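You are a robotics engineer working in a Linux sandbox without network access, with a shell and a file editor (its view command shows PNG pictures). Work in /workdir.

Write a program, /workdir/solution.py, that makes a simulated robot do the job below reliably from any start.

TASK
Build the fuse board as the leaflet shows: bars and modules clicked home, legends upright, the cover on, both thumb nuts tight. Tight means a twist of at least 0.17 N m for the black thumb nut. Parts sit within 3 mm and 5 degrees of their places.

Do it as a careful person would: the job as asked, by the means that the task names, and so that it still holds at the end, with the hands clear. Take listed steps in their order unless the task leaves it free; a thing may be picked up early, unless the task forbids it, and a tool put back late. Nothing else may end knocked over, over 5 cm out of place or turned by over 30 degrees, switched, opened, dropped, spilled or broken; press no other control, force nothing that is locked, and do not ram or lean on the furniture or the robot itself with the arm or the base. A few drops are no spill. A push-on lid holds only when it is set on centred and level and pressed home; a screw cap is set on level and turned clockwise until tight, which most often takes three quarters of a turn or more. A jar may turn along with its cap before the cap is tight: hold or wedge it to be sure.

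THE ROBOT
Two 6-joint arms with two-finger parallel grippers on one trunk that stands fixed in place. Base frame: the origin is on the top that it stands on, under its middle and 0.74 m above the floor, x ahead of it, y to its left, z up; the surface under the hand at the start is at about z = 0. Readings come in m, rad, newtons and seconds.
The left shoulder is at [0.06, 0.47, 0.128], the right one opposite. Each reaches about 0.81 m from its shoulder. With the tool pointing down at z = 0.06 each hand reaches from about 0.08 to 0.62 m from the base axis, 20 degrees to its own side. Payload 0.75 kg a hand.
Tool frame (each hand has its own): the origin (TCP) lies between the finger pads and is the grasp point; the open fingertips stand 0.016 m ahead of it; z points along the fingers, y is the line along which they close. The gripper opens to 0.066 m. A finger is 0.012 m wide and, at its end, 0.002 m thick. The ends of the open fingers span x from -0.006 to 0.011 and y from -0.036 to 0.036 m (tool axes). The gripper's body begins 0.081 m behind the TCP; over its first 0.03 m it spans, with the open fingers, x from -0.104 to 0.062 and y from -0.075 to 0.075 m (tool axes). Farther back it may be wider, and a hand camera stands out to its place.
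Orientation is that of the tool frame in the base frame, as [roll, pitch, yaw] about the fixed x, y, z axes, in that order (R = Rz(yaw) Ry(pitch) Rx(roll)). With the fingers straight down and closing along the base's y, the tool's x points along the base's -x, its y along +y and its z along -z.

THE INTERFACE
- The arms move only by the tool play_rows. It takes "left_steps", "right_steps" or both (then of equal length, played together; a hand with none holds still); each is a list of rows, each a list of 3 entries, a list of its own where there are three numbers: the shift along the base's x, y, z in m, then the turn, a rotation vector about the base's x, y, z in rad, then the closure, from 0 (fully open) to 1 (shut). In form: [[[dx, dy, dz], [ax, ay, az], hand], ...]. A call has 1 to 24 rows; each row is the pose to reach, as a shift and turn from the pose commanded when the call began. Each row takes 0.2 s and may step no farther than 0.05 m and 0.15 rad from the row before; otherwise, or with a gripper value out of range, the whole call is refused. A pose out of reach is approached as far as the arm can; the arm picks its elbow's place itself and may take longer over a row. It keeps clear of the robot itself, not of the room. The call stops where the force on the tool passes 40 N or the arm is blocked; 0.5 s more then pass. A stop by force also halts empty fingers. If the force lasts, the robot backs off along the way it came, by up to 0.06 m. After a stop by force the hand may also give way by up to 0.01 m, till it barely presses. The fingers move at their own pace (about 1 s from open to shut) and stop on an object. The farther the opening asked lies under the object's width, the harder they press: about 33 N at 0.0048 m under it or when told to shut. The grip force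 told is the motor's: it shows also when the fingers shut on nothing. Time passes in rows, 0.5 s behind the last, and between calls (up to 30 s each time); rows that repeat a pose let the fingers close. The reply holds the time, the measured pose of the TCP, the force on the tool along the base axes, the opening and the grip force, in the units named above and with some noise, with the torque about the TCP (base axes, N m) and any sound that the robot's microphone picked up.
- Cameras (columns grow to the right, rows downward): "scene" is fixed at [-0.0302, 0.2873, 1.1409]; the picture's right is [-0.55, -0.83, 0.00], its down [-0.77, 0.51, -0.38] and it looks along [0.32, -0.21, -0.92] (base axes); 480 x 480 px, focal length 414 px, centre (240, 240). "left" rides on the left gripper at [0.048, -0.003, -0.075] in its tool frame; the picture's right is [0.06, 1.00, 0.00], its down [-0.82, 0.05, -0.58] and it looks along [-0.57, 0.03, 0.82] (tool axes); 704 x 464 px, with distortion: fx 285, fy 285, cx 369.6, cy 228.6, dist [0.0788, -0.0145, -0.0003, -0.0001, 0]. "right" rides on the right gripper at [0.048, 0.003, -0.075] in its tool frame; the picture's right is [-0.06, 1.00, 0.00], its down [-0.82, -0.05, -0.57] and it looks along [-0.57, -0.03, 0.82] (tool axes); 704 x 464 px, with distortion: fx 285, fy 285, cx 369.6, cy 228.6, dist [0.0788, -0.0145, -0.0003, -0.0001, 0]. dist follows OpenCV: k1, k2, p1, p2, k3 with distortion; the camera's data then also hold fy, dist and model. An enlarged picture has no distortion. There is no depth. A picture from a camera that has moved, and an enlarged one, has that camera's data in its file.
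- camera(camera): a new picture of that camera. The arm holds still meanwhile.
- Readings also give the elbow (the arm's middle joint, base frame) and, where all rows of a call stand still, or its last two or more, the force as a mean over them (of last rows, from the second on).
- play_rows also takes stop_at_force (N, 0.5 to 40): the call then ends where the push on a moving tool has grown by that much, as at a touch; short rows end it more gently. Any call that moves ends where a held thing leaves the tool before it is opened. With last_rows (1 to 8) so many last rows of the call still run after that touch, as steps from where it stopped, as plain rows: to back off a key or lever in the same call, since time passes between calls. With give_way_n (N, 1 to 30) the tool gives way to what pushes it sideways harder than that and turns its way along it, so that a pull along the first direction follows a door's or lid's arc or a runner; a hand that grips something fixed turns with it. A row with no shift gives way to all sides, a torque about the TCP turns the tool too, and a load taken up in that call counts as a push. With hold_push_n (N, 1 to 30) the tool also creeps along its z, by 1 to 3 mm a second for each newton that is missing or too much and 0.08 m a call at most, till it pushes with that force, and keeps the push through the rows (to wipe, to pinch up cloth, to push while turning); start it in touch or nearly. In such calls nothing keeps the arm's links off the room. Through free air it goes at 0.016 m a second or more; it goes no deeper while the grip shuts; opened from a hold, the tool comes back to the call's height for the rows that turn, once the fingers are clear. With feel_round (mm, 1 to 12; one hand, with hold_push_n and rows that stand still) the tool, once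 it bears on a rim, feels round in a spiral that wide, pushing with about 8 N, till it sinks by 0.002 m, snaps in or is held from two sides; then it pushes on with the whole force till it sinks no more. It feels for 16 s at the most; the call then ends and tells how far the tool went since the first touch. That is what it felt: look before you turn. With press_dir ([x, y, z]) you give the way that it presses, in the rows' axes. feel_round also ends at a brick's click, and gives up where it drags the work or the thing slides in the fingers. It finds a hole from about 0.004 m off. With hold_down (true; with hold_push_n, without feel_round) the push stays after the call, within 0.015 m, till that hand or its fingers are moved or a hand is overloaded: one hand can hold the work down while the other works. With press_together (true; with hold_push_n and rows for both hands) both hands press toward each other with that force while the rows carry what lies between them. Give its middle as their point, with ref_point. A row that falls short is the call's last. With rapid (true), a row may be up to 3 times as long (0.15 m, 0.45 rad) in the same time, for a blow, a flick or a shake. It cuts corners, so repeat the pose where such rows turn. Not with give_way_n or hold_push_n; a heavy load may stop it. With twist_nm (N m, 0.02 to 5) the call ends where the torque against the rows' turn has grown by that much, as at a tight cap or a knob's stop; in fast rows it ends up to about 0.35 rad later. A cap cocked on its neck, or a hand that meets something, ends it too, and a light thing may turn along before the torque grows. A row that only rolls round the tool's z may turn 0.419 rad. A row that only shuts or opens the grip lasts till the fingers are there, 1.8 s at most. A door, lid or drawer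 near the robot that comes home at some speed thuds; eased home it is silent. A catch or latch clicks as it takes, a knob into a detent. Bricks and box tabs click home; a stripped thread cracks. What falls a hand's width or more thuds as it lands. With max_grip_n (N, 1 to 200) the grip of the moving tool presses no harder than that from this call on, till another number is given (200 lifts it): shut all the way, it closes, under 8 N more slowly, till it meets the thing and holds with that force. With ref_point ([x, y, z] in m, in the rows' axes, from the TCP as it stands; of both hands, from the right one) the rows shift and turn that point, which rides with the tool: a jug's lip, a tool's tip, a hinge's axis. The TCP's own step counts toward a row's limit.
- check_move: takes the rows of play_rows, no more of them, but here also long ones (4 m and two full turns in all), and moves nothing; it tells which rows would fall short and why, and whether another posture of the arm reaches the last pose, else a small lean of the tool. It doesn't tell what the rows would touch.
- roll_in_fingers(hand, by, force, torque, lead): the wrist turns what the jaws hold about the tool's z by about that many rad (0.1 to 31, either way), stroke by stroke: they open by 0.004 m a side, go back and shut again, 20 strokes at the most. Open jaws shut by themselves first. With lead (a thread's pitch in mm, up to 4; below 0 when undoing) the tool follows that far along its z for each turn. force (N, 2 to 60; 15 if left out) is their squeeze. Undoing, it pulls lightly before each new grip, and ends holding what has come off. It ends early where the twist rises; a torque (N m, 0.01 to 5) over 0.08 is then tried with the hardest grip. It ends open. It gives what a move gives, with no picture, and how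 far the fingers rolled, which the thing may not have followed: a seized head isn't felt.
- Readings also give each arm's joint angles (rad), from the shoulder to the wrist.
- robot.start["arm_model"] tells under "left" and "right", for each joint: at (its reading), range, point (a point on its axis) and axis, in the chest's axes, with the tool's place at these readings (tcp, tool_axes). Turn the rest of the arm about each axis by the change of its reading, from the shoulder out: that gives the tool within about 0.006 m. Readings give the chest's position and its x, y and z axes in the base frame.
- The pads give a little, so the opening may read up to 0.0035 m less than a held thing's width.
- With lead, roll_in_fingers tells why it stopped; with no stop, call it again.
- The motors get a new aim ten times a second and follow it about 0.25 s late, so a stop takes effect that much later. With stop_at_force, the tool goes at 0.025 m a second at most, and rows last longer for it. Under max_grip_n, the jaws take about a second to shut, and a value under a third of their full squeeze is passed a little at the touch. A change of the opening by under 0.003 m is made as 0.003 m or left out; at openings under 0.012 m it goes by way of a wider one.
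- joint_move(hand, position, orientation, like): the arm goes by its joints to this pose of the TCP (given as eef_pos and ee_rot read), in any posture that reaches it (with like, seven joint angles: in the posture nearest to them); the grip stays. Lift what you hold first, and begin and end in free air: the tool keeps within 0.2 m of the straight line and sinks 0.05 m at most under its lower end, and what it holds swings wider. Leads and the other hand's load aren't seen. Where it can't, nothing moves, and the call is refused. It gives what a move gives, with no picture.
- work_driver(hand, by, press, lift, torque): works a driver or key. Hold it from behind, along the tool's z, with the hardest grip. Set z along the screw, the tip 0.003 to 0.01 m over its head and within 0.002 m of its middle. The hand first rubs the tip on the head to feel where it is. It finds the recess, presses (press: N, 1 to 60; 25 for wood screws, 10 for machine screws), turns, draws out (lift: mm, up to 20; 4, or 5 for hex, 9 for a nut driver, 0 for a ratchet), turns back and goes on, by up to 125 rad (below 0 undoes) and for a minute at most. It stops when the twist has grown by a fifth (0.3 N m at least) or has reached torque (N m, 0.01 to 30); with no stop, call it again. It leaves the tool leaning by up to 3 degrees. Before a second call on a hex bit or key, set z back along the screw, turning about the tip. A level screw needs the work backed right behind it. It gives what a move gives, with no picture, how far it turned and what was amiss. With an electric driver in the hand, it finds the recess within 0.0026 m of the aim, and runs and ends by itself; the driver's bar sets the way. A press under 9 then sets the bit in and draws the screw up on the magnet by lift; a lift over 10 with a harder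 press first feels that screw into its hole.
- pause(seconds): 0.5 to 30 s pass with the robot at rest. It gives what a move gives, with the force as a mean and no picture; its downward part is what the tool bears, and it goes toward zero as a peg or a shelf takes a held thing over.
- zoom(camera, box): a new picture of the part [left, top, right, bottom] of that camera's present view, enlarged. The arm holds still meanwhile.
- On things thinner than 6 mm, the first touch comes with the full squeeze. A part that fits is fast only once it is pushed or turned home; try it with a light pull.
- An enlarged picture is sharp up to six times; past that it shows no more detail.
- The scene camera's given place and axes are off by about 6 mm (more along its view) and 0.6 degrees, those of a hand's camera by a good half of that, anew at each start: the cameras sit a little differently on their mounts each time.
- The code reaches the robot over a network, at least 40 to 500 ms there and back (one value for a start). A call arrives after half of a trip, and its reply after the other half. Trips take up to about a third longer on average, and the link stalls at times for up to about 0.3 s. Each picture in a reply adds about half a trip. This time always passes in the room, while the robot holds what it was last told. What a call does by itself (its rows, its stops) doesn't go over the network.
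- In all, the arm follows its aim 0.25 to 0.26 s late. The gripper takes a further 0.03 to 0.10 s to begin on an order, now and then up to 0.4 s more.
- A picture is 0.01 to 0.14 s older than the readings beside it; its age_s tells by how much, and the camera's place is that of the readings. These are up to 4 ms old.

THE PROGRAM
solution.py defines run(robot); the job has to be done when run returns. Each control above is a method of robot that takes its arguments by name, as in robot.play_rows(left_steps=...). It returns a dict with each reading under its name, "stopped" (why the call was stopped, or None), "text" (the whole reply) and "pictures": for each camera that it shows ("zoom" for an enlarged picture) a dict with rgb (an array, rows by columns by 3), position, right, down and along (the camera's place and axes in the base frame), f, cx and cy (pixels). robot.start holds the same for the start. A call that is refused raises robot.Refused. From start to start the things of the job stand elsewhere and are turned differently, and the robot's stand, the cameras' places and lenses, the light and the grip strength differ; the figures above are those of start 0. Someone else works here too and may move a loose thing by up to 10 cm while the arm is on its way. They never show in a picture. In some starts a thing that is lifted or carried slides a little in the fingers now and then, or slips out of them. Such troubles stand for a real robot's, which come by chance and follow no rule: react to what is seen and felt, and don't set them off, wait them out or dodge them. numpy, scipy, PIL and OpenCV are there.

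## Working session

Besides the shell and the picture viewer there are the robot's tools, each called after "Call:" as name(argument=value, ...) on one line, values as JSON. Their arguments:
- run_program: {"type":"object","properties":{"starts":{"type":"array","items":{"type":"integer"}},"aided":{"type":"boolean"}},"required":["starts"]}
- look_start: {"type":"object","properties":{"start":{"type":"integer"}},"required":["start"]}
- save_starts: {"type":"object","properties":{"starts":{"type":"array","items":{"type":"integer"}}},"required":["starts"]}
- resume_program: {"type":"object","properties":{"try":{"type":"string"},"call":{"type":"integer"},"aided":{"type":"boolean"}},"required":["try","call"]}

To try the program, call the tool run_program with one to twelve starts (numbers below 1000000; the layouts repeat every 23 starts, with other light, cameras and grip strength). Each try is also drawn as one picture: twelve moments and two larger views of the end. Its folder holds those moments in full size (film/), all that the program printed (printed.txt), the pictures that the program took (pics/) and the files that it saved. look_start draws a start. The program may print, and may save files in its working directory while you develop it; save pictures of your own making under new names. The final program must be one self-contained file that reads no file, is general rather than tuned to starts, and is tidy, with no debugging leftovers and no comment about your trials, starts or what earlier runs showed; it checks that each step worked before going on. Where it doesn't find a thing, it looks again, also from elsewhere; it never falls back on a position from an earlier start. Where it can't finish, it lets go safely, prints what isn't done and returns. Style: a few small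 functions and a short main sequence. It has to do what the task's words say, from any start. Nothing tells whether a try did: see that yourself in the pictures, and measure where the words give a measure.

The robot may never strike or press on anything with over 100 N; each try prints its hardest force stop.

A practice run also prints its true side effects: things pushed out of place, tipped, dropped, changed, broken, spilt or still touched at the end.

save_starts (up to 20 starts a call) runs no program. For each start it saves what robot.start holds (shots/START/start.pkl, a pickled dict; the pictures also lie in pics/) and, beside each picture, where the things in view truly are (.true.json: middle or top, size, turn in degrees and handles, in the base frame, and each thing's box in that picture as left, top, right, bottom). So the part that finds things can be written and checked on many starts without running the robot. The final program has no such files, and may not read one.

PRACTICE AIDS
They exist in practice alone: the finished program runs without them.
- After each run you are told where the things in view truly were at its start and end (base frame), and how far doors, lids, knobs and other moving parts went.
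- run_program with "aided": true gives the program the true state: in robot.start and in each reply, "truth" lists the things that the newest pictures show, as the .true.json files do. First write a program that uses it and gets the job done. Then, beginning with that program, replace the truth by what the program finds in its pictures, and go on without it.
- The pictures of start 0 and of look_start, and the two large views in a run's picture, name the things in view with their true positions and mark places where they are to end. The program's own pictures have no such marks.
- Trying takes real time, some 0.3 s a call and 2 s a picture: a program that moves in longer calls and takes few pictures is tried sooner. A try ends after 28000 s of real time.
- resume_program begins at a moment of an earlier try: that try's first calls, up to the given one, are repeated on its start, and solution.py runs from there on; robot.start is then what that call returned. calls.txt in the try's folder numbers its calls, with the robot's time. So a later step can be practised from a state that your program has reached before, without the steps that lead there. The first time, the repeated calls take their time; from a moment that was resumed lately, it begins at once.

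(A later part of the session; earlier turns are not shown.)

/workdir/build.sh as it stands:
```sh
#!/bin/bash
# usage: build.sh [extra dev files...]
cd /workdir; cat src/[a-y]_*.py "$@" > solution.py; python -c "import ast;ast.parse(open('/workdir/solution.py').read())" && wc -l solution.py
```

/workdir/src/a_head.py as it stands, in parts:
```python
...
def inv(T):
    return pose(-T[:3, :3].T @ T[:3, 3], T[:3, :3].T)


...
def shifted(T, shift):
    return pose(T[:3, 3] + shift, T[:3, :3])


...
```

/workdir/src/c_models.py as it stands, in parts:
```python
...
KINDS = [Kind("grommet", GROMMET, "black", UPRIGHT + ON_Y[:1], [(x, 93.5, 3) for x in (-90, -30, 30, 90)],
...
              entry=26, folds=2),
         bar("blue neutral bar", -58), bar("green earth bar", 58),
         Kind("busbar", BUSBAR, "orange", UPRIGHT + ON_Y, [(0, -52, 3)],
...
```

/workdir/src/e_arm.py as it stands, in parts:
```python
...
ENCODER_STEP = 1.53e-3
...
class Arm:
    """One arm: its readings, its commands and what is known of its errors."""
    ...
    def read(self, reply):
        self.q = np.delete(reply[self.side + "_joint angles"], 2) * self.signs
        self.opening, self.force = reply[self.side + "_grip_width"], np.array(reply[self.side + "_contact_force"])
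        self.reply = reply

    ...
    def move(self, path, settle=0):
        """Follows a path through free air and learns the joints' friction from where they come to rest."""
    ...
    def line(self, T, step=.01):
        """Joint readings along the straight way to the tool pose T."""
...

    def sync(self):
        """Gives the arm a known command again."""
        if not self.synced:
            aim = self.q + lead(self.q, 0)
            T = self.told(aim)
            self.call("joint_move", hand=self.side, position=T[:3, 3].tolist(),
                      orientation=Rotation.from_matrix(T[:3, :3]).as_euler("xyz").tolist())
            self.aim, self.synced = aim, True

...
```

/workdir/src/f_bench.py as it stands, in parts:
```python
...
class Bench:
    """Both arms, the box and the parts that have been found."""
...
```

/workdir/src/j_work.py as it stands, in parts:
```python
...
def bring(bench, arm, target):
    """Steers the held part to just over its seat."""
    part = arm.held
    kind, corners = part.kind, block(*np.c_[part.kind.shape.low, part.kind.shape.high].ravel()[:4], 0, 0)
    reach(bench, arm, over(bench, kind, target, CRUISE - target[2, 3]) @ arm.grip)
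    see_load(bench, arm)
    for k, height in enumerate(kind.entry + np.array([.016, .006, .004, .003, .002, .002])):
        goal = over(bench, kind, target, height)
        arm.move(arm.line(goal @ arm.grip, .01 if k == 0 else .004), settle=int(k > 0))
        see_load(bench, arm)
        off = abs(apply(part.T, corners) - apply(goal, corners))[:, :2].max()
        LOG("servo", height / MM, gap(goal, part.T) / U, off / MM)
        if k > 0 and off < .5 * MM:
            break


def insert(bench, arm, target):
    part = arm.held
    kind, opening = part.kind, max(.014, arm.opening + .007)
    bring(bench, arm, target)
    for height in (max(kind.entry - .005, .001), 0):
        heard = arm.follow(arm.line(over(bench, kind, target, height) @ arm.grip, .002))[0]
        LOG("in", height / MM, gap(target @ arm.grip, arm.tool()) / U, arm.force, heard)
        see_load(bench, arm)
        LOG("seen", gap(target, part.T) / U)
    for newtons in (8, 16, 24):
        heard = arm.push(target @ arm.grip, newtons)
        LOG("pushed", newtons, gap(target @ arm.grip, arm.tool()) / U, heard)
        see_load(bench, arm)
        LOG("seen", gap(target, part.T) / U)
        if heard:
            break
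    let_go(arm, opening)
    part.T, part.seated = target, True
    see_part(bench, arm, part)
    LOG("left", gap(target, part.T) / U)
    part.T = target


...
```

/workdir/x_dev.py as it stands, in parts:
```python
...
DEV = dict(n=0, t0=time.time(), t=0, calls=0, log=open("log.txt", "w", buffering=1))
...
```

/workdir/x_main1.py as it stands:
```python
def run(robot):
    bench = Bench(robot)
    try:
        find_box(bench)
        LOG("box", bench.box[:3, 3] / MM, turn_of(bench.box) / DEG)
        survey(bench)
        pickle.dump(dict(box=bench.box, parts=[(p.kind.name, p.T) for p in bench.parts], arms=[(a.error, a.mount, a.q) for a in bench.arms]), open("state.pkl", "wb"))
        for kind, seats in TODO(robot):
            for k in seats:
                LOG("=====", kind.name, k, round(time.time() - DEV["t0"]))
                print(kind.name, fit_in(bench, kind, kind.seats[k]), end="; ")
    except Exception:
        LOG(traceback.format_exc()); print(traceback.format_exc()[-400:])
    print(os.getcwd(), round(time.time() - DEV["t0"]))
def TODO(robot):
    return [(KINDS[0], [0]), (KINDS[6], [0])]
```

View /workdir/v/a.png

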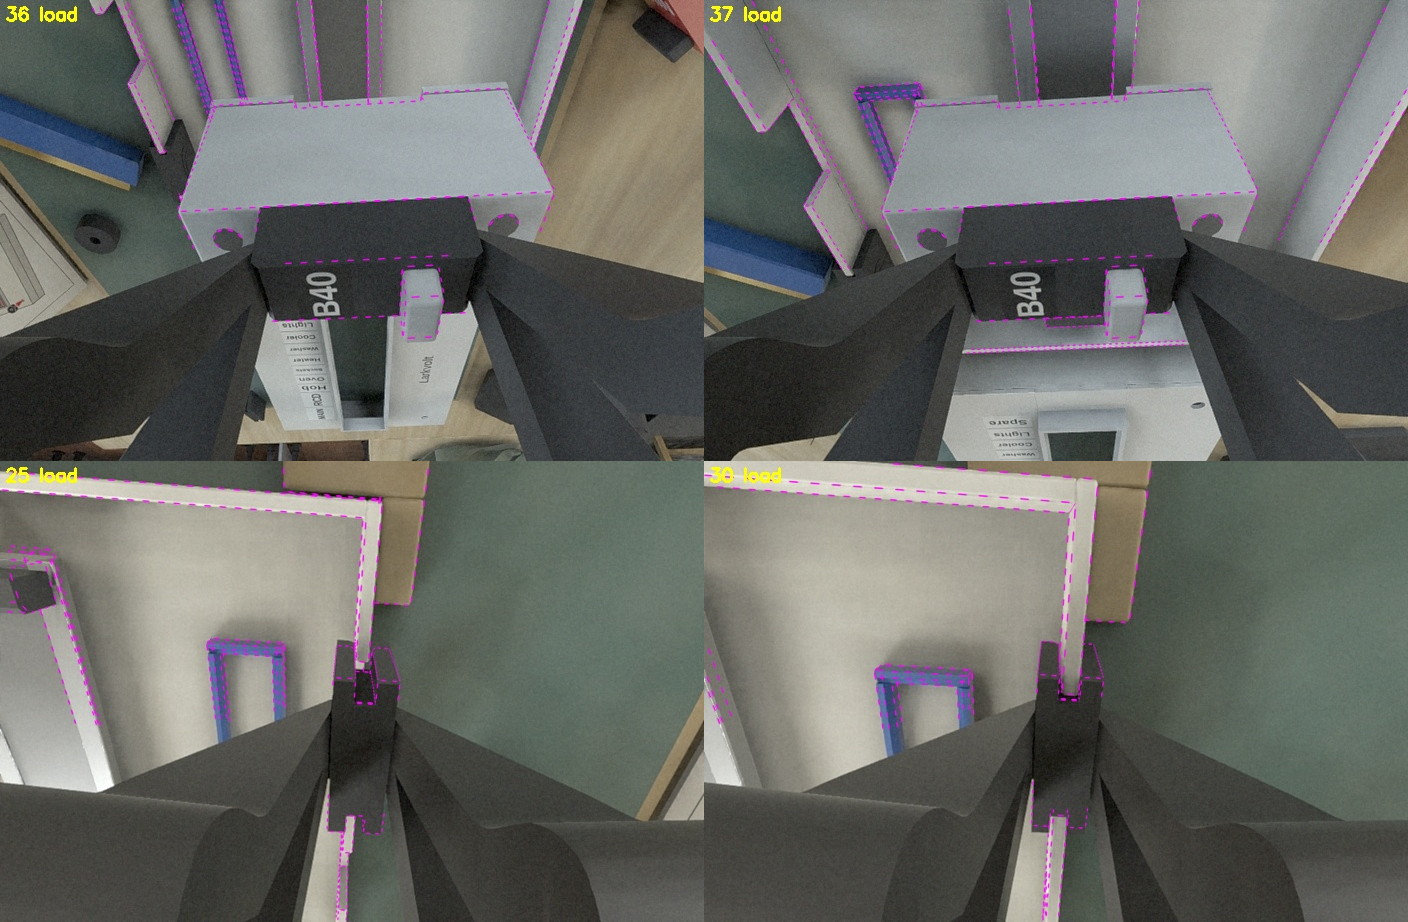

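```bash
cd /workdir && ls runs/012_start3 | grep -v '^s0' ; sed -n '100,104p' runs/012_start3/calls.txt | cut -c1-300
```

```text
calls.txt
film
film.png
log.txt
pics
printed.txt
solution.py
state.pkl
100 161.1 s play_rows
101 162.8 s play_rows
102 164.4 s play_rows
103 168.6 s play_rows
104 168.7 s zoom
```

```bash
cd /workdir && cat >> x_dev.py <<'E'
MOVES = []
_play, _learn = Arm.play, Arm.learn
def play(self, aims, **options):
    d = dict(side=self.side, q0=self.q.copy(), aim0=self.aim.copy(), aims=np.array(aims), held=self.held and self.held.kind.name, way=self.way.copy(), t0=self.reply["t"])
    out = _play(self, aims, **options)
    d.update(q=self.q.copy(), t=self.reply["t"], force=self.force.copy(), c=DEV["calls"], bias=self.bias.copy()); MOVES.append(d)
    return out
def learn(self, T, doubt):
    MOVES.append(dict(side=self.side, seen=inv(DEV["bench"].box) @ T, doubt=doubt, q=self.q.copy(), aim=self.aim.copy(), way=self.way.copy(), c=DEV["calls"], held=self.held and self.held.kind.name))
    _learn(self, T, doubt)
Arm.play, Arm.learn = play, learn
E
python - <<'E'
p='/workdir/x_main1.py'; s=open(p).read()
s=s.replace("    bench = Bench(robot)\n","    bench = DEV['bench'] = Bench(robot)\n").replace("    print(os.getcwd(), round","    pickle.dump(MOVES, open('moves.pkl', 'wb'))\n    print(round")
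s=s.replace("return [(KINDS[0], [0]), (KINDS[6], [0])]","return [(KINDS[0], [3]), (KINDS[3], [0]), (KINDS[6], [0]), (KINDS[7], [0, 1]), (KINDS[8], [0])]")
open(p,'w').write(s)
p='/workdir/src/e_arm.py'; s=open(p).read()
s=s.replace('''    def sync(self):''','''    def run_up(self, T, toward):
        """Comes to the tool pose T with every joint moving as it will on the further way in this direction."""
        goal, before = self.line(T)[-1], self.line(shifted(T, -.004 * toward))
        way = np.where(goal > before[-1], 1, -1)
        start = goal - way * np.maximum(abs(goal - before[-1]), 2.5 * ENCODER_STEP)
        self.move([*before[:-1], start, start, (start + goal) / 2, goal, goal])

    def sync(self):''')
open(p,'w').write(s)
p='/workdir/src/j_work.py'; s=open(p).read()
s=s.replace("arm.move(arm.line(goal @ arm.grip, .01 if k == 0 else .004), settle=int(k > 0))","arm.run_up(goal @ arm.grip, -bench.box[:3, :3] @ kind.way_in)")
s=s.replace("np.array([.016, .006, .004, .003, .002, .002])","np.array([.016, .006, .003, .003, .003, .003])")
s=s.replace("    for newtons in (8, 16, 24):","    for newtons in (12, 20, 28):")
open(p,'w').write(s)
E
./build.sh x_dev.py x_main1.py
```

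```text
1620 solution.py
```

Call:
run_program(starts=[7,8,10])

```text
start 7: the program ran to its end; ended at 444 s after 279 calls; force stops 0; side effects: none; picture: runs/013_start7/film.png
truly, at the start (base frame, m): slide-in grommet middle [0.486, 0.303, 0.021], turned 163.0 degrees; slide-in grommet middle [0.509, 0.392, 0.021], turned 3.0 degrees; slide-in grommet middle [0.432, 0.343, 0.021], turned -161.0 degrees; slide-in grommet middle [0.482, 0.197, 0.021], turned -120.0 degrees; orange busbar middle [0.46, -0.356, 0.021], turned 99.0 degrees; fuse board cover middle [0.305, 0.345, 0.033], turned -90.0 degrees; blue neutral bar middle [0.432, 0.127, 0.016], turned 78.0 degrees; green earth bar middle [0.459, -0.043, 0.016], turned -34.0 degrees; red main switch middle [0.155, 0.069, 0.022], turned 180.0 degrees; white trip switch middle [0.38, -0.147, 0.027], turned -111.0 degrees; black breaker middle [0.37, -0.318, 0.047], turned -90.0 degrees; purple breaker middle [0.245, -0.22, 0.047], turned -90.0 degrees; purple breaker middle [0.37, -0.367, 0.047], turned -90.0 degrees; yellow breaker middle [0.245, -0.318, 0.047], turned -90.0 degrees; blue breaker middle [0.37, -0.269, 0.047], turned -90.0 degrees; blue breaker middle [0.245, -0.367, 0.047], turned -90.0 degrees
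truly, at the end (base frame, m): slide-in grommet middle [0.399, -0.05, 0.026], turned 90.0 degrees; slide-in grommet middle [0.509, 0.392, 0.021], turned 3.0 degrees; slide-in grommet middle [0.432, 0.343, 0.021], turned -161.0 degrees; slide-in grommet middle [0.482, 0.197, 0.021], turned -120.0 degrees; orange busbar middle [0.263, 0.04, 0.025], turned -90.0 degrees; fuse board cover middle [0.305, 0.345, 0.033], turned -90.0 degrees; blue neutral bar middle [0.432, 0.127, 0.016], turned 78.0 degrees; green earth bar middle [0.459, -0.043, 0.016], turned -34.0 degrees; red main switch middle [0.154, 0.069, 0.022], turned 180.0 degrees; white trip switch middle [0.38, -0.147, 0.027], turned -116.0 degrees; black breaker middle [0.306, 0.068, 0.058], turned -90.0 degrees; purple breaker middle [0.305, 0.05, 0.058], turned -90.0 degrees; purple breaker middle [0.306, 0.032, 0.058], turned -90.0 degrees; yellow breaker middle [0.306, 0.014, 0.058], turned -90.0 degrees; blue breaker middle [0.37, -0.269, 0.047], turned -90.0 degrees; blue breaker middle [0.245, -0.367, 0.047], turned -90.0 degrees
grommet True; busbar True; black breaker True; purple breaker True; purple breaker True; yellow breaker True; 782

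start 8: the program ran to its end; ended at 408 s after 250 calls; force stops 0; side effects: none; picture: runs/013_start8/film.png
truly, at the start (base frame, m): slide-in grommet middle [0.509, 0.463, 0.006], turned 157.0 degrees; slide-in grommet middle [0.447, 0.243, 0.021], turned 105.0 degrees; slide-in grommet middle [0.503, 0.238, 0.021], turned -83.0 degrees; slide-in grommet middle [0.475, 0.197, 0.021], turned -90.0 degrees; orange busbar middle [0.468, -0.382, 0.021], turned 99.0 degrees; fuse board cover middle [0.309, 0.365, 0.033], turned -94.0 degrees; blue neutral bar middle [0.442, 0.072, 0.016], turned 105.0 degrees; green earth bar middle [0.469, -0.079, 0.016], turned 116.0 degrees; red main switch middle [0.164, -0.193, 0.024], turned 180.0 degrees; white trip switch middle [0.424, -0.222, 0.027], turned -101.0 degrees; black breaker middle [0.37, -0.368, 0.047], turned -90.0 degrees; purple breaker middle [0.245, -0.27, 0.047], turned -90.0 degrees; purple breaker middle [0.37, -0.417, 0.047], turned -90.0 degrees; yellow breaker middle [0.245, -0.368, 0.047], turned -90.0 degrees; blue breaker middle [0.37, -0.319, 0.047], turned -90.0 degrees; blue breaker middle [0.245, -0.417, 0.047], turned -90.0 degrees
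truly, at the end (base frame, m): slide-in grommet middle [0.509, 0.463, 0.006], turned 157.0 degrees; slide-in grommet middle [0.447, 0.243, 0.021], turned 105.0 degrees; slide-in grommet middle [0.503, 0.238, 0.021], turned -83.0 degrees; slide-in grommet middle [0.475, 0.197, 0.021], turned -90.0 degrees; orange busbar middle [0.263, -0.01, 0.025], turned -90.0 degrees; fuse board cover middle [0.309, 0.365, 0.033], turned -94.0 degrees; blue neutral bar middle [0.442, 0.072, 0.016], turned 105.0 degrees; green earth bar middle [0.469, -0.079, 0.016], turned 116.0 degrees; red main switch middle [0.164, -0.193, 0.024], turned 180.0 degrees; black breaker middle [0.305, 0.017, 0.06], turned -90.0 degrees; purple breaker middle [0.305, -0.001, 0.058], turned -90.0 degrees; purple breaker middle [0.305, -0.019, 0.058], turned -90.0 degrees; yellow breaker middle [0.305, -0.037, 0.058], turned -90.0 degrees; blue breaker middle [0.37, -0.319, 0.047], turned -90.0 degrees; blue breaker middle [0.245, -0.417, 0.047], turned -90.0 degrees; green breaker middle [0.37, -0.27, 0.047], turned -90.0 degrees
grommet False; busbar True; black breaker True; purple breaker True; purple breaker True; yellow breaker True; 708

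start 10: the program ran to its end; ended at 445 s after 302 calls; force stops 0; side effects: none; picture: runs/013_start10/film.png
truly, at the start (base frame, m): slide-in grommet middle [0.486, 0.409, 0.021], turned -2.0 degrees; slide-in grommet middle [0.529, 0.3, 0.006], turned -84.0 degrees; slide-in grommet middle [0.423, 0.355, 0.021], turned -81.0 degrees; slide-in grommet middle [0.436, 0.236, 0.021], turned -25.0 degrees; orange busbar middle [0.501, -0.301, 0.021], turned 44.0 degrees; fuse board cover middle [0.305, 0.345, 0.033], turned -90.0 degrees; blue neutral bar middle [0.48, 0.101, 0.021], turned -90.0 degrees; green earth bar middle [0.48, -0.021, 0.021], turned -90.0 degrees; red main switch middle [0.221, -0.151, 0.027], turned -176.0 degrees; white trip switch middle [0.394, -0.173, 0.027], turned -91.0 degrees; black breaker middle [0.37, -0.318, 0.047], turned -90.0 degrees; purple breaker middle [0.245, -0.22, 0.047], turned -90.0 degrees; purple breaker middle [0.37, -0.367, 0.047], turned -90.0 degrees; yellow breaker middle [0.245, -0.318, 0.047], turned -90.0 degrees; blue breaker middle [0.37, -0.269, 0.047], turned -90.0 degrees; blue breaker middle [0.245, -0.367, 0.047], turned -90.0 degrees
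truly, at the end (base frame, m): slide-in grommet middle [0.486, 0.409, 0.021], turned -2.0 degrees; slide-in grommet middle [0.423, 0.355, 0.021], turned -81.0 degrees; slide-in grommet middle [0.399, -0.051, 0.026], turned -90.0 degrees; orange busbar middle [0.263, 0.039, 0.025], turned -90.0 degrees; fuse board cover middle [0.305, 0.345, 0.033], turned -90.0 degrees; blue neutral bar middle [0.48, 0.101, 0.021], turned -90.0 degrees; green earth bar middle [0.48, -0.021, 0.021], turned -90.0 degrees; red main switch middle [0.221, -0.151, 0.027], turned 180.0 degrees; white trip switch middle [0.394, -0.173, 0.027], turned -95.0 degrees; black breaker middle [0.305, 0.066, 0.058], turned -90.0 degrees; purple breaker middle [0.305, 0.048, 0.058], turned -90.0 degrees; purple breaker middle [0.305, 0.03, 0.058], turned -90.0 degrees; yellow breaker middle [0.305, 0.012, 0.058], turned -90.0 degrees; blue breaker middle [0.37, -0.269, 0.047], turned -90.0 degrees; blue breaker middle [0.245, -0.367, 0.047], turned -90.0 degrees; green breaker middle [0.37, -0.22, 0.047], turned -90.0 degrees
grommet True; busbar True; black breaker True; purple breaker True; purple breaker True; yellow breaker True; 769
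```

```bash
cd /workdir && ls && wc -l src/* x_dev.py x_main1.py && cat build.sh lg.sh
```

```text
boxcams.pkl
boxcams2.pkl
boxcams3.pkl
build.sh
cal9.pkl
cols.pkl
dev1.py
dev2.py
dev3.py
dev4.py
dev5.py
exp.py
explib.py
lg.sh
models0.py
par.pkl
par4.pkl
par5.pkl
parts0.pkl
pics
runs
sheet.py
shots
solution.py
src
start0
t1.py
t10.py
t11.py
t12.py
t13.py
t14.py
t15.py
t16.py
t17.py
t18.py
t2.py
t20.py
t21.py
t22.py
t23.py
t24.py
t25.py
t26.py
t27.py
t28.py
t29.py
t3.py
t30.py
t31.py
t32.py
t33.py
t34.py
t4.py
t5.py
t6.py
t7.py
t8.py
t9.py
tools.py
v
vis0.py
x_dev.py
x_main1.py
x_survey.py
   67 src/a_head.py
   78 src/b_shape.py
  137 src/c_models.py
  152 src/d_vision.py
  209 src/e_arm.py
  113 src/f_bench.py
  241 src/g_find.py
  208 src/h_look.py
  181 src/i_plan.py
  172 src/j_work.py
   45 x_dev.py
   17 x_main1.py
 1620 total
#!/bin/bash
# usage: build.sh [extra dev files...]
cd /workdir; cat src/[a-y]_*.py "$@" > solution.py; python -c "import ast;ast.parse(open('/workdir/solution.py').read())" && wc -l solution.py
#!/bin/bash
# lg.sh RUN START [from-regex] [exclude-regex]
d=$(ls -d /workdir/runs/$(printf %03d $1)_start$2); sed -n "/${3:-=====}/,\$p" $d/log.txt | grep -v " cal \|REPLY.*eef_pos\|REPLY.*joints allow${4:+\\|$4}" | cut -c1-${W:-170}
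```

```bash
cd /workdir && cat src/a_head.py src/b_shape.py src/c_models.py
```

```text
"""Builds the fuse board: grommets, bars, busbar, modules, cover and thumb nuts.

Every thing has a model of convex pieces whose edges are fitted to the pictures. The box is the
yardstick: the arms and the cameras are calibrated against it, and each part is steered by sight.
"""
import itertools
from collections import namedtuple
from functools import lru_cache

import cv2
import numpy as np
from scipy.ndimage import gaussian_filter1d
from scipy.spatial import ConvexHull
from scipy.spatial.transform import Rotation

MM, DEG = 1e-3, np.pi / 180
X, Y, Z = np.eye(3)


# ---------------------------------------------------------------- poses

def rot(vector):
    return cv2.Rodrigues(np.asarray(vector, float))[0]


def turn_of(T):
    return Rotation.from_matrix(T[..., :3, :3]).as_rotvec()


def pose(p=(0, 0, 0), R=np.eye(3)):
    T = np.eye(4)
    T[:3, :3], T[:3, 3] = R, p
    return T


def inv(T):
    return pose(-T[:3, :3].T @ T[:3, 3], T[:3, :3].T)


def apply(T, points):
    return points @ T[:3, :3].T + T[:3, 3]


def moved(T, step):
    """T shifted by step[:3] and turned about its own origin by step[3:], both in the outer axes."""
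    return pose(T[:3, 3] + step[:3], rot(step[3:]) @ T[:3, :3])


def shifted(T, shift):
    return pose(T[:3, 3] + shift, T[:3, :3])


def gap(A, B):
    """The step that moves pose A to pose B."""
    return np.r_[B[:3, 3] - A[:3, 3], turn_of(B[:3, :3] @ A[:3, :3].T)]


def apart(A, B):
    """Distance and angle between two poses."""
    return np.linalg.norm(gap(A, B).reshape(2, 3), axis=1)


def spread(shift_mm, turn_deg, axes=np.eye(3)):
    """Covariance of a pose from its standard deviations along and about the given axes."""
    A = np.kron(np.eye(2), axes[:3, :3]) * np.r_[np.ones(3) * shift_mm * MM, np.ones(3) * turn_deg * DEG]
    return A @ A.T


# ---------------------------------------------------------------- models

# Colours as logarithms against the box's white: brightness, red over blue, green over both.
TO_TINT = np.array([[1, 1, 1], [3, 0, -3], [-2, 4, -2]]).T / 3
COLOURS = dict(white=(.03, 0, 0), mat=(-.84, -.12, .12), wood=(-.24, .32, .06), black=(-1.26, -.04, -.02),
               shell=(-.3, -.03, .01), blue=(-.72, -1.03, -.09), green=(-.85, -.2, .88), red=(-.65, 1.08, -.63),
               yellow=(-.5, 1.36, .67), purple=(-.68, -.29, -.68), orange=(-.75, 1.13, .02), copper=(-1.1, 1, -.05),
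               brass=(-.67, .66, .2), grey=(-.42, -.05, 0), hole=(-1.9, -.04, 0), screw=(-.97, -.02, 0),
               steel=(-.54, -.04, 0), paper=(-.2, .07, 0), unknown=(0, 0, 0))
PAINT, TINTS = {name: k for k, name in enumerate(COLOURS)}, np.array(list(COLOURS.values()))


class Shape:
    """Convex pieces, given as (corners in mm, colour), with points along their edges.

    An edge between faces whose normals agree better than crease shows only as a silhouette.
    """

    def __init__(self, pieces, step=3, crease=.85):
        self.crease = crease
        self.corners = [np.asarray(c, float) * MM for c, _ in pieces]
        self.paint = np.array([PAINT[colour] for _, colour in pieces])
        planes, edges = [], []
        for k, corners in enumerate(self.corners):
            hull = ConvexHull(corners)
            eq = hull.equations
            planes.append(eq[np.unique(eq.round(5) + 0., axis=0, return_index=True)[1]])
            for (i, m), j in np.ndenumerate(hull.neighbors):
                if j > i and eq[i, :3] @ eq[j, :3] < .9999:
                    ia, ib = np.delete(hull.simplices[i], m)
                    a, b = corners[ia], corners[ib]
                    n = max(1, round(np.linalg.norm(b - a) / step / MM))
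                    edges += [[*(a + (b - a) * t), *(b - a) / n, *eq[i, :3], *eq[j, :3], k, ia, ib, t]
                              for t in (np.arange(n) + .5) / n]
        self.planes, self.first = np.vstack(planes), np.cumsum([0] + [len(p) for p in planes[:-1]])
        edges = np.array(edges)
        P, n1, n2 = edges[:, :3], edges[:, 6:9], edges[:, 9:12]
        a, b, c = (self.paint_at(P + n * .1 * MM) for n in (2 * n1 - n2, 2 * n2 - n1, n1 + n2))
        flush = (c < 0) & (np.maximum(a, b) == self.paint[edges[:, 12].astype(int)])
        self.edges = edges[~flush & (np.minimum(a, b) < 0)]
        every = np.vstack(self.corners)
        self.frame = np.vstack([every, self.edges[:, :3]])
        self.low, self.high = every.min(0), every.max(0)
        self.middle, self.radius = (self.low + self.high) / 2, np.linalg.norm(self.high - self.low) / 2

    def outside(self, points):
        """How far the points lie outside each piece."""
        return np.maximum.reduceat(points @ self.planes[:, :3].T + self.planes[:, 3], self.first, axis=1)

    def paint_at(self, points):
        d = self.outside(points)
        return np.where(d.min(1) < 0, self.paint[d.argmin(1)], -1)

    def cast(self, origin, rays):
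        """Distance along each ray to the shape, and the paint that it meets."""
        slope = (self.planes[:, :3] @ rays.T).astype(np.float32) + np.float32(1e-12)
        t = -(self.planes[:, :3] @ origin + self.planes[:, 3]).astype(np.float32)[:, None] / slope
        enter = np.maximum.reduceat(np.where(slope < 0, t, 0), self.first)
        enter[enter >= np.minimum.reduceat(np.where(slope > 0, t, np.inf), self.first)] = np.inf
        return enter.min(0), self.paint[enter.argmin(0)]



@lru_cache(None)
def surface(shape, count):
    """About so many points spread evenly over the shape: place, normal and paint; and the area of each."""
    hulls = [ConvexHull(corners) for corners in shape.corners]
    faces = np.vstack([hull.points[hull.simplices] for hull in hulls])
    normals = np.vstack([hull.equations[:, :3] for hull in hulls])
    paints = np.repeat(shape.paint, [len(hull.simplices) for hull in hulls])
    areas = np.cumsum(np.linalg.norm(np.cross(faces[:, 1] - faces[:, 0], faces[:, 2] - faces[:, 0]), axis=1) / 2)
    k = np.arange(count) + .5
    face = np.searchsorted(areas, k * areas[-1] / count)
    s, t = np.sqrt(k * .7549 % 1), k * .5698 % 1
    P = np.einsum("kc,kcx->kx", np.c_[1 - s, s * (1 - t), s * t], faces[face])
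    bare = np.all([shape.paint_at(P + normals[face] * out * MM) < 0 for out in (.1, 5)], axis=0)
    return P[bare], normals[face][bare], paints[face][bare], areas[-1] / count

def block(x0, x1, y0, y1, z0, z1):
    return np.array(list(itertools.product((x0, x1), (y0, y1), (z0, z1))), float)


def disc(x, y, radius, z0, z1, sides=12):
    turns = np.arange(sides) * 2 * np.pi / sides
    return np.array([[x + radius * np.cos(a), y + radius * np.sin(a), z] for a in turns for z in (z0, z1)])


def loft(*sections):
    """The corners of a piece with the given level sections, each as x0, x1, y0, y1, z."""
    return np.array([[x, y, z] for x0, x1, y0, y1, z in sections for x in (x0, x1) for y in (y0, y1)], float)


def mirrored(axis, *pieces):
    return [(corners * (1 - flip * axis), colour) for corners, colour in pieces for flip in (0, 2)]


def socket(x, colour):
    walls = mirrored(Y, (loft((-41.5, 41.5, 7.5, 10.5, 3), (-41.5, 41.5, 7.5, 10.5, 6.5), (-41.5, 41.5, 9, 10.5, 8)), colour))
    walls += mirrored(X, (loft((38.5, 41.5, -10.5, 10.5, 3), (38.5, 41.5, -10.5, 10.5, 6.5), (40, 41.5, -10.5, 10.5, 8)), colour))
    return [(corners + [x, 61, 0], colour) for corners, _ in walls]


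def box_shape():
    jaws = mirrored(Y, (loft((80, 90.6, 3.6, 6.6, 3), (80, 90.6, 3.6, 6.6, 13.5), (80, 90.6, 5.1, 6.6, 15)), "black"))
    clip = jaws + [(loft((90.6, 94.6, -6.6, 6.6, 3), (90.6, 94.6, -6.6, 6.6, 13.5), (92.1, 94.6, -6.6, 6.6, 15)), "black")]
    half = [(block(132, 135, -92, 92, 3, 29), "white"), (block(43.1, 76.9, 92, 95, 7, 29), "white"),
            (block(103.1, 135, 92, 95, 7, 29), "white"), (disc(112, -70, 5, 3, 60.5), "white"),
            (disc(112, -70, 3, 60.5, 74), "steel"), *((corners - 52 * Y, colour) for corners, colour in clip),
            (loft((108.5, 118, -16, 16, 15), (108.5, 118, -16, 16, 26), (111, 118, -16, 16, 28)), "black"),
            *mirrored(Y, (block(112.6, 146.5, 95.9, 106.5, 0, 6), "wood"), (block(135.9, 146.5, 72.6, 95.9, 0, 6), "wood"))]
    return Shape([(block(-135, 135, -95, 95, 0, 3), "white"), (block(-135, 135, -95, -92, 3, 29), "white"),
                  (block(-135, 135, 92, 95, 3, 7), "white"), (block(-16.9, 16.9, 92, 95, 7, 29), "white"),
                  (block(-119.6, 119.6, -11.5, 11.5, 3, 13), "steel"),
                  *mirrored(Y, (block(-119.6, 119.6, 11.5, 17.5, 14, 15), "steel")),
                  *mirrored(X, *half), *socket(-58, "blue"), *socket(58, "green")])


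def module_shape(colour, ways):
    w, lever = 9 * ways - .25, 9 * ways - 2.6
    pieces = [(block(-w, w, -41, 41, 6, 50), "shell"), (block(-w, w, -22.5, 22.5, 50, 68), colour),
              *mirrored(Y, (loft((1.5 - w, w - 1.5, 19.5, 41, 0), (-w, w, 18, 41, 1.5), (-w, w, 18, 41, 6)), "shell"))]
    if colour != "grey":
        pieces += [(block(-lever, lever, -14, -7, 68, 76), "shell" if colour == "black" else "black")]
        pieces += [(disc(x, y, 3.5, 50, 50.2, 8), "screw") for x in ((0,), (-9, 9))[ways - 1] for y in (-32, 32)]
    return Shape(pieces)


def bar_shape(colour):
    return Shape([(loft((-37, 37, -6, 6, 0), (-38, 38, -7, 7, 1), (-38, 38, -7, 7, 16)), colour),
                  (block(-34, 34, -4.2, 4.2, 16, 24), "brass")])


@lru_cache(None)
def fingers(opening, grow):
    """Both fingers in the tool frame, this many mm apart and larger by a margin that grows away from the tips."""
    def piece(more, *sections):
        return loft(*((x0 - more, x1 + more, y0, y1 + more, z) for x0, x1, y0, y1, z in sections)) + opening / 2 * Y
    return Shape(mirrored(Y, (piece(grow, (-1, 9.3, 0, 1.3, 16 + grow / 2), (-9.7, 15, 2, 15.4, -14)), "black"),
                          (piece(2 * grow, (-9.7, 15, 2, 15.4, -14), (-22, 21, 4, 27, -40)), "black"),
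                          (piece(3 * grow, (-24, 26, 4, 27, -40), (-28, 30, 5, 30, -54), (-22, 22, 5, 30, -80)), "black")))


FINGERTIPS = Shape([(corners / MM, "black") for corners in fingers(66, 0).corners[:2]], 1, crease=-1)
PALM = Shape([(corners, "black") for corners in (block(-28, 28, -83, 83, -114, -72), block(-49, 40, -28, 28, -146, -74),
                                                 block(20, 70, -19, 19, -104, -64), block(-112, -45, -32, 32, -150, -86),
                                                 block(-45, 45, -45, 45, -237, -135))], 10)
ARM_LINKS = Shape([(block(-35, 95, -45, 45, 0, 335), "black")], 25), Shape([(block(0, 330, -40, 40, -35, 35), "black")], 25)
BOX = box_shape()
MAT = Shape([(block(-450, 450, -120, 210, -9, -.3), "wood"), (block(-444, 444, -114, 204, -.3, 0), "mat")], 10)
TABLE = Shape([(block(-900, 700, -400, 500, -30, -9), "wood")], 500)
LEAFLET = Shape([(loft((-212, 212, 220, 400, -9), (-212, 212, 358, 364, 256)), "paper")], 500)
TRUNK = Shape([(disc(0, 0, 52, 0, 70), "black"), (disc(0, 0, 30, 0, 900), "black"),
               *mirrored(Y, (disc(60, 470, 125, 0, 30), "black"), (disc(60, 470, 65, 0, 170), "black"))], 500)
GROMMET = Shape([*mirrored(Y, (loft((-17, 17, 3, 6, 0), (-17, 17, 2, 6, 2), (-17, 17, 2, 6, 25)), "black")),
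                 (block(-12.5, 12.5, -2, 2, 4, 24.5), "hole"), (block(-12.5, 12.5, -2, 2, 24.5, 25), "black")], 2)
BUSBAR = Shape([(block(-90, 90, -3, 3, 0, 24), "orange"),
                *((block(x - 2.8, x + 2.8, 3, 22, 0, 1.5), "copper") for x in range(-72, 73, 18))])
COVER = Shape([*mirrored(Y, (block(-135, 135, 92, 95, 0, 32), "white"), (block(-135, 135, 23, 95, 32, 35), "white"),
                         (block(-112, 112, 23, 26, 35, 47.5), "white")),
               *mirrored(X, (block(132, 135, -92, 92, 0, 32), "white"), (block(109, 135, -23, 23, 32, 35), "white"),
                         (block(109, 112, -23, 23, 35, 47.5), "white"), (disc(112, -70, 4.2, 35, 35.2), "hole"))])
NUT = Shape([(disc(0, 0, 12.6, 4, 16), "black"), (disc(0, 0, 8, 0, 4), "black"), (disc(0, 0, 3.3, 16, 16.2), "hole")], 2)


UPRIGHT, ON_X, ON_Y, UPSIDE_DOWN = ([rot(axis * a * DEG) for a in angles] for axis, angles in
                                    ((X, [0]), (Y, [90, -90]), (X, [90, -90]), (X, [180])))


class Kind:
    """A kind of part; lengths are given in mm.

    key: its telling colour; rests: the ways it likes to lie; seats: its places in the box;
    pinches: the axis, width and points of each way to hold it; buttons: where a fingertip presses it home;
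    entry: how far over its seat it first touches; slant: how far aside it keeps on the way there, by height;
    folds: how often it looks the same in a full turn.
    """

    def __init__(self, name, shape, key, rests, seats=(), pinches=(), buttons=(), entry=0, slant=0, folds=1):
        self.name, self.shape, self.key, self.rests, self.pinches = name, shape, PAINT[key], rests, pinches
        self.seats = [pose(np.array(seat) * MM) for seat in seats]
        self.buttons, self.entry, self.way_in, self.folds = np.array(buttons) * MM, entry * MM, Z + slant * X, folds


def lattice(xs, ys, zs):
    return list(itertools.product(xs, ys, zs))


def module(name, ways, *places):
    colour, aside = name.split()[0].replace("white", "shell"), (0, -3.5 * ways, 3.5 * ways)
    pinches = [(Y, 45, lattice(aside, [0], [58.5, 61])), (X, 18 * ways - .5, [(0, 0, 55), *lattice([0], [-28, 0, 28], [35])])]
    return Kind(name, module_shape(colour, ways), colour, UPRIGHT + ON_X, [(x, 0, 9) for x in places], pinches,
                [(0, 4, 68)], entry=6, slant=.06, folds=1 + (colour == "grey"))


def bar(name, place):
    colour, along = name.split()[0], (0, -12, 12, -28, 28)
    return Kind(name, bar_shape(colour), colour, UPRIGHT + ON_Y[:1], [(place, 61, 3)],
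                [(Y, 14, lattice(along, [0], [13])), (Z, 24, lattice(along, [-2, 0, 2], [12]))], [(0, 0, 24)], entry=5, folds=2)


BOX_KIND = Kind("box", BOX, "white", UPRIGHT)
COVER_KIND = Kind("cover", COVER, "white", UPRIGHT, [(0, 0, 29)], [(Y, 52, lattice([0, -15, 15], [0], [42.5]))], entry=16)
NUT_KIND = Kind("thumb nut", NUT, "black", UPRIGHT, [(-112, -70, 64), (112, -70, 64)],
                [(rot(Z * a * DEG) @ X, 25, [(0, 0, 10)]) for a in range(0, 180, 30)], entry=10, folds=12)
KINDS = [Kind("grommet", GROMMET, "black", UPRIGHT + ON_Y[:1], [(x, 93.5, 3) for x in (-90, -30, 30, 90)],
              [(Y, 12, lattice([0], [0], [15, 12.5])), (X, 34, lattice([0], [-2.5, 0, 2.5], [12.5, 17]))], [(0, 0, 25)],
              entry=26, folds=2),
         bar("blue neutral bar", -58), bar("green earth bar", 58),
         Kind("busbar", BUSBAR, "orange", UPRIGHT + ON_Y, [(0, -52, 3)],
              [(Y, 6, lattice([0, -20, 20], [0], [14])), (Z, 24, lattice([-9, 9, -27, 27, -45, 45], [-3, 0], [12]))],
              [(-75, 0, 24), (75, 0, 24)], entry=12),
         module("red main switch", 2, -90), module("white trip switch", 2, -54), module("black breaker", 1, -27),
         module("purple breaker", 1, -9, 9), module("yellow breaker", 1, 27), module("blue breaker", 1, 45, 63),
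         module("green breaker", 1, 81), module("grey blank", 1, 99), COVER_KIND, NUT_KIND]
```

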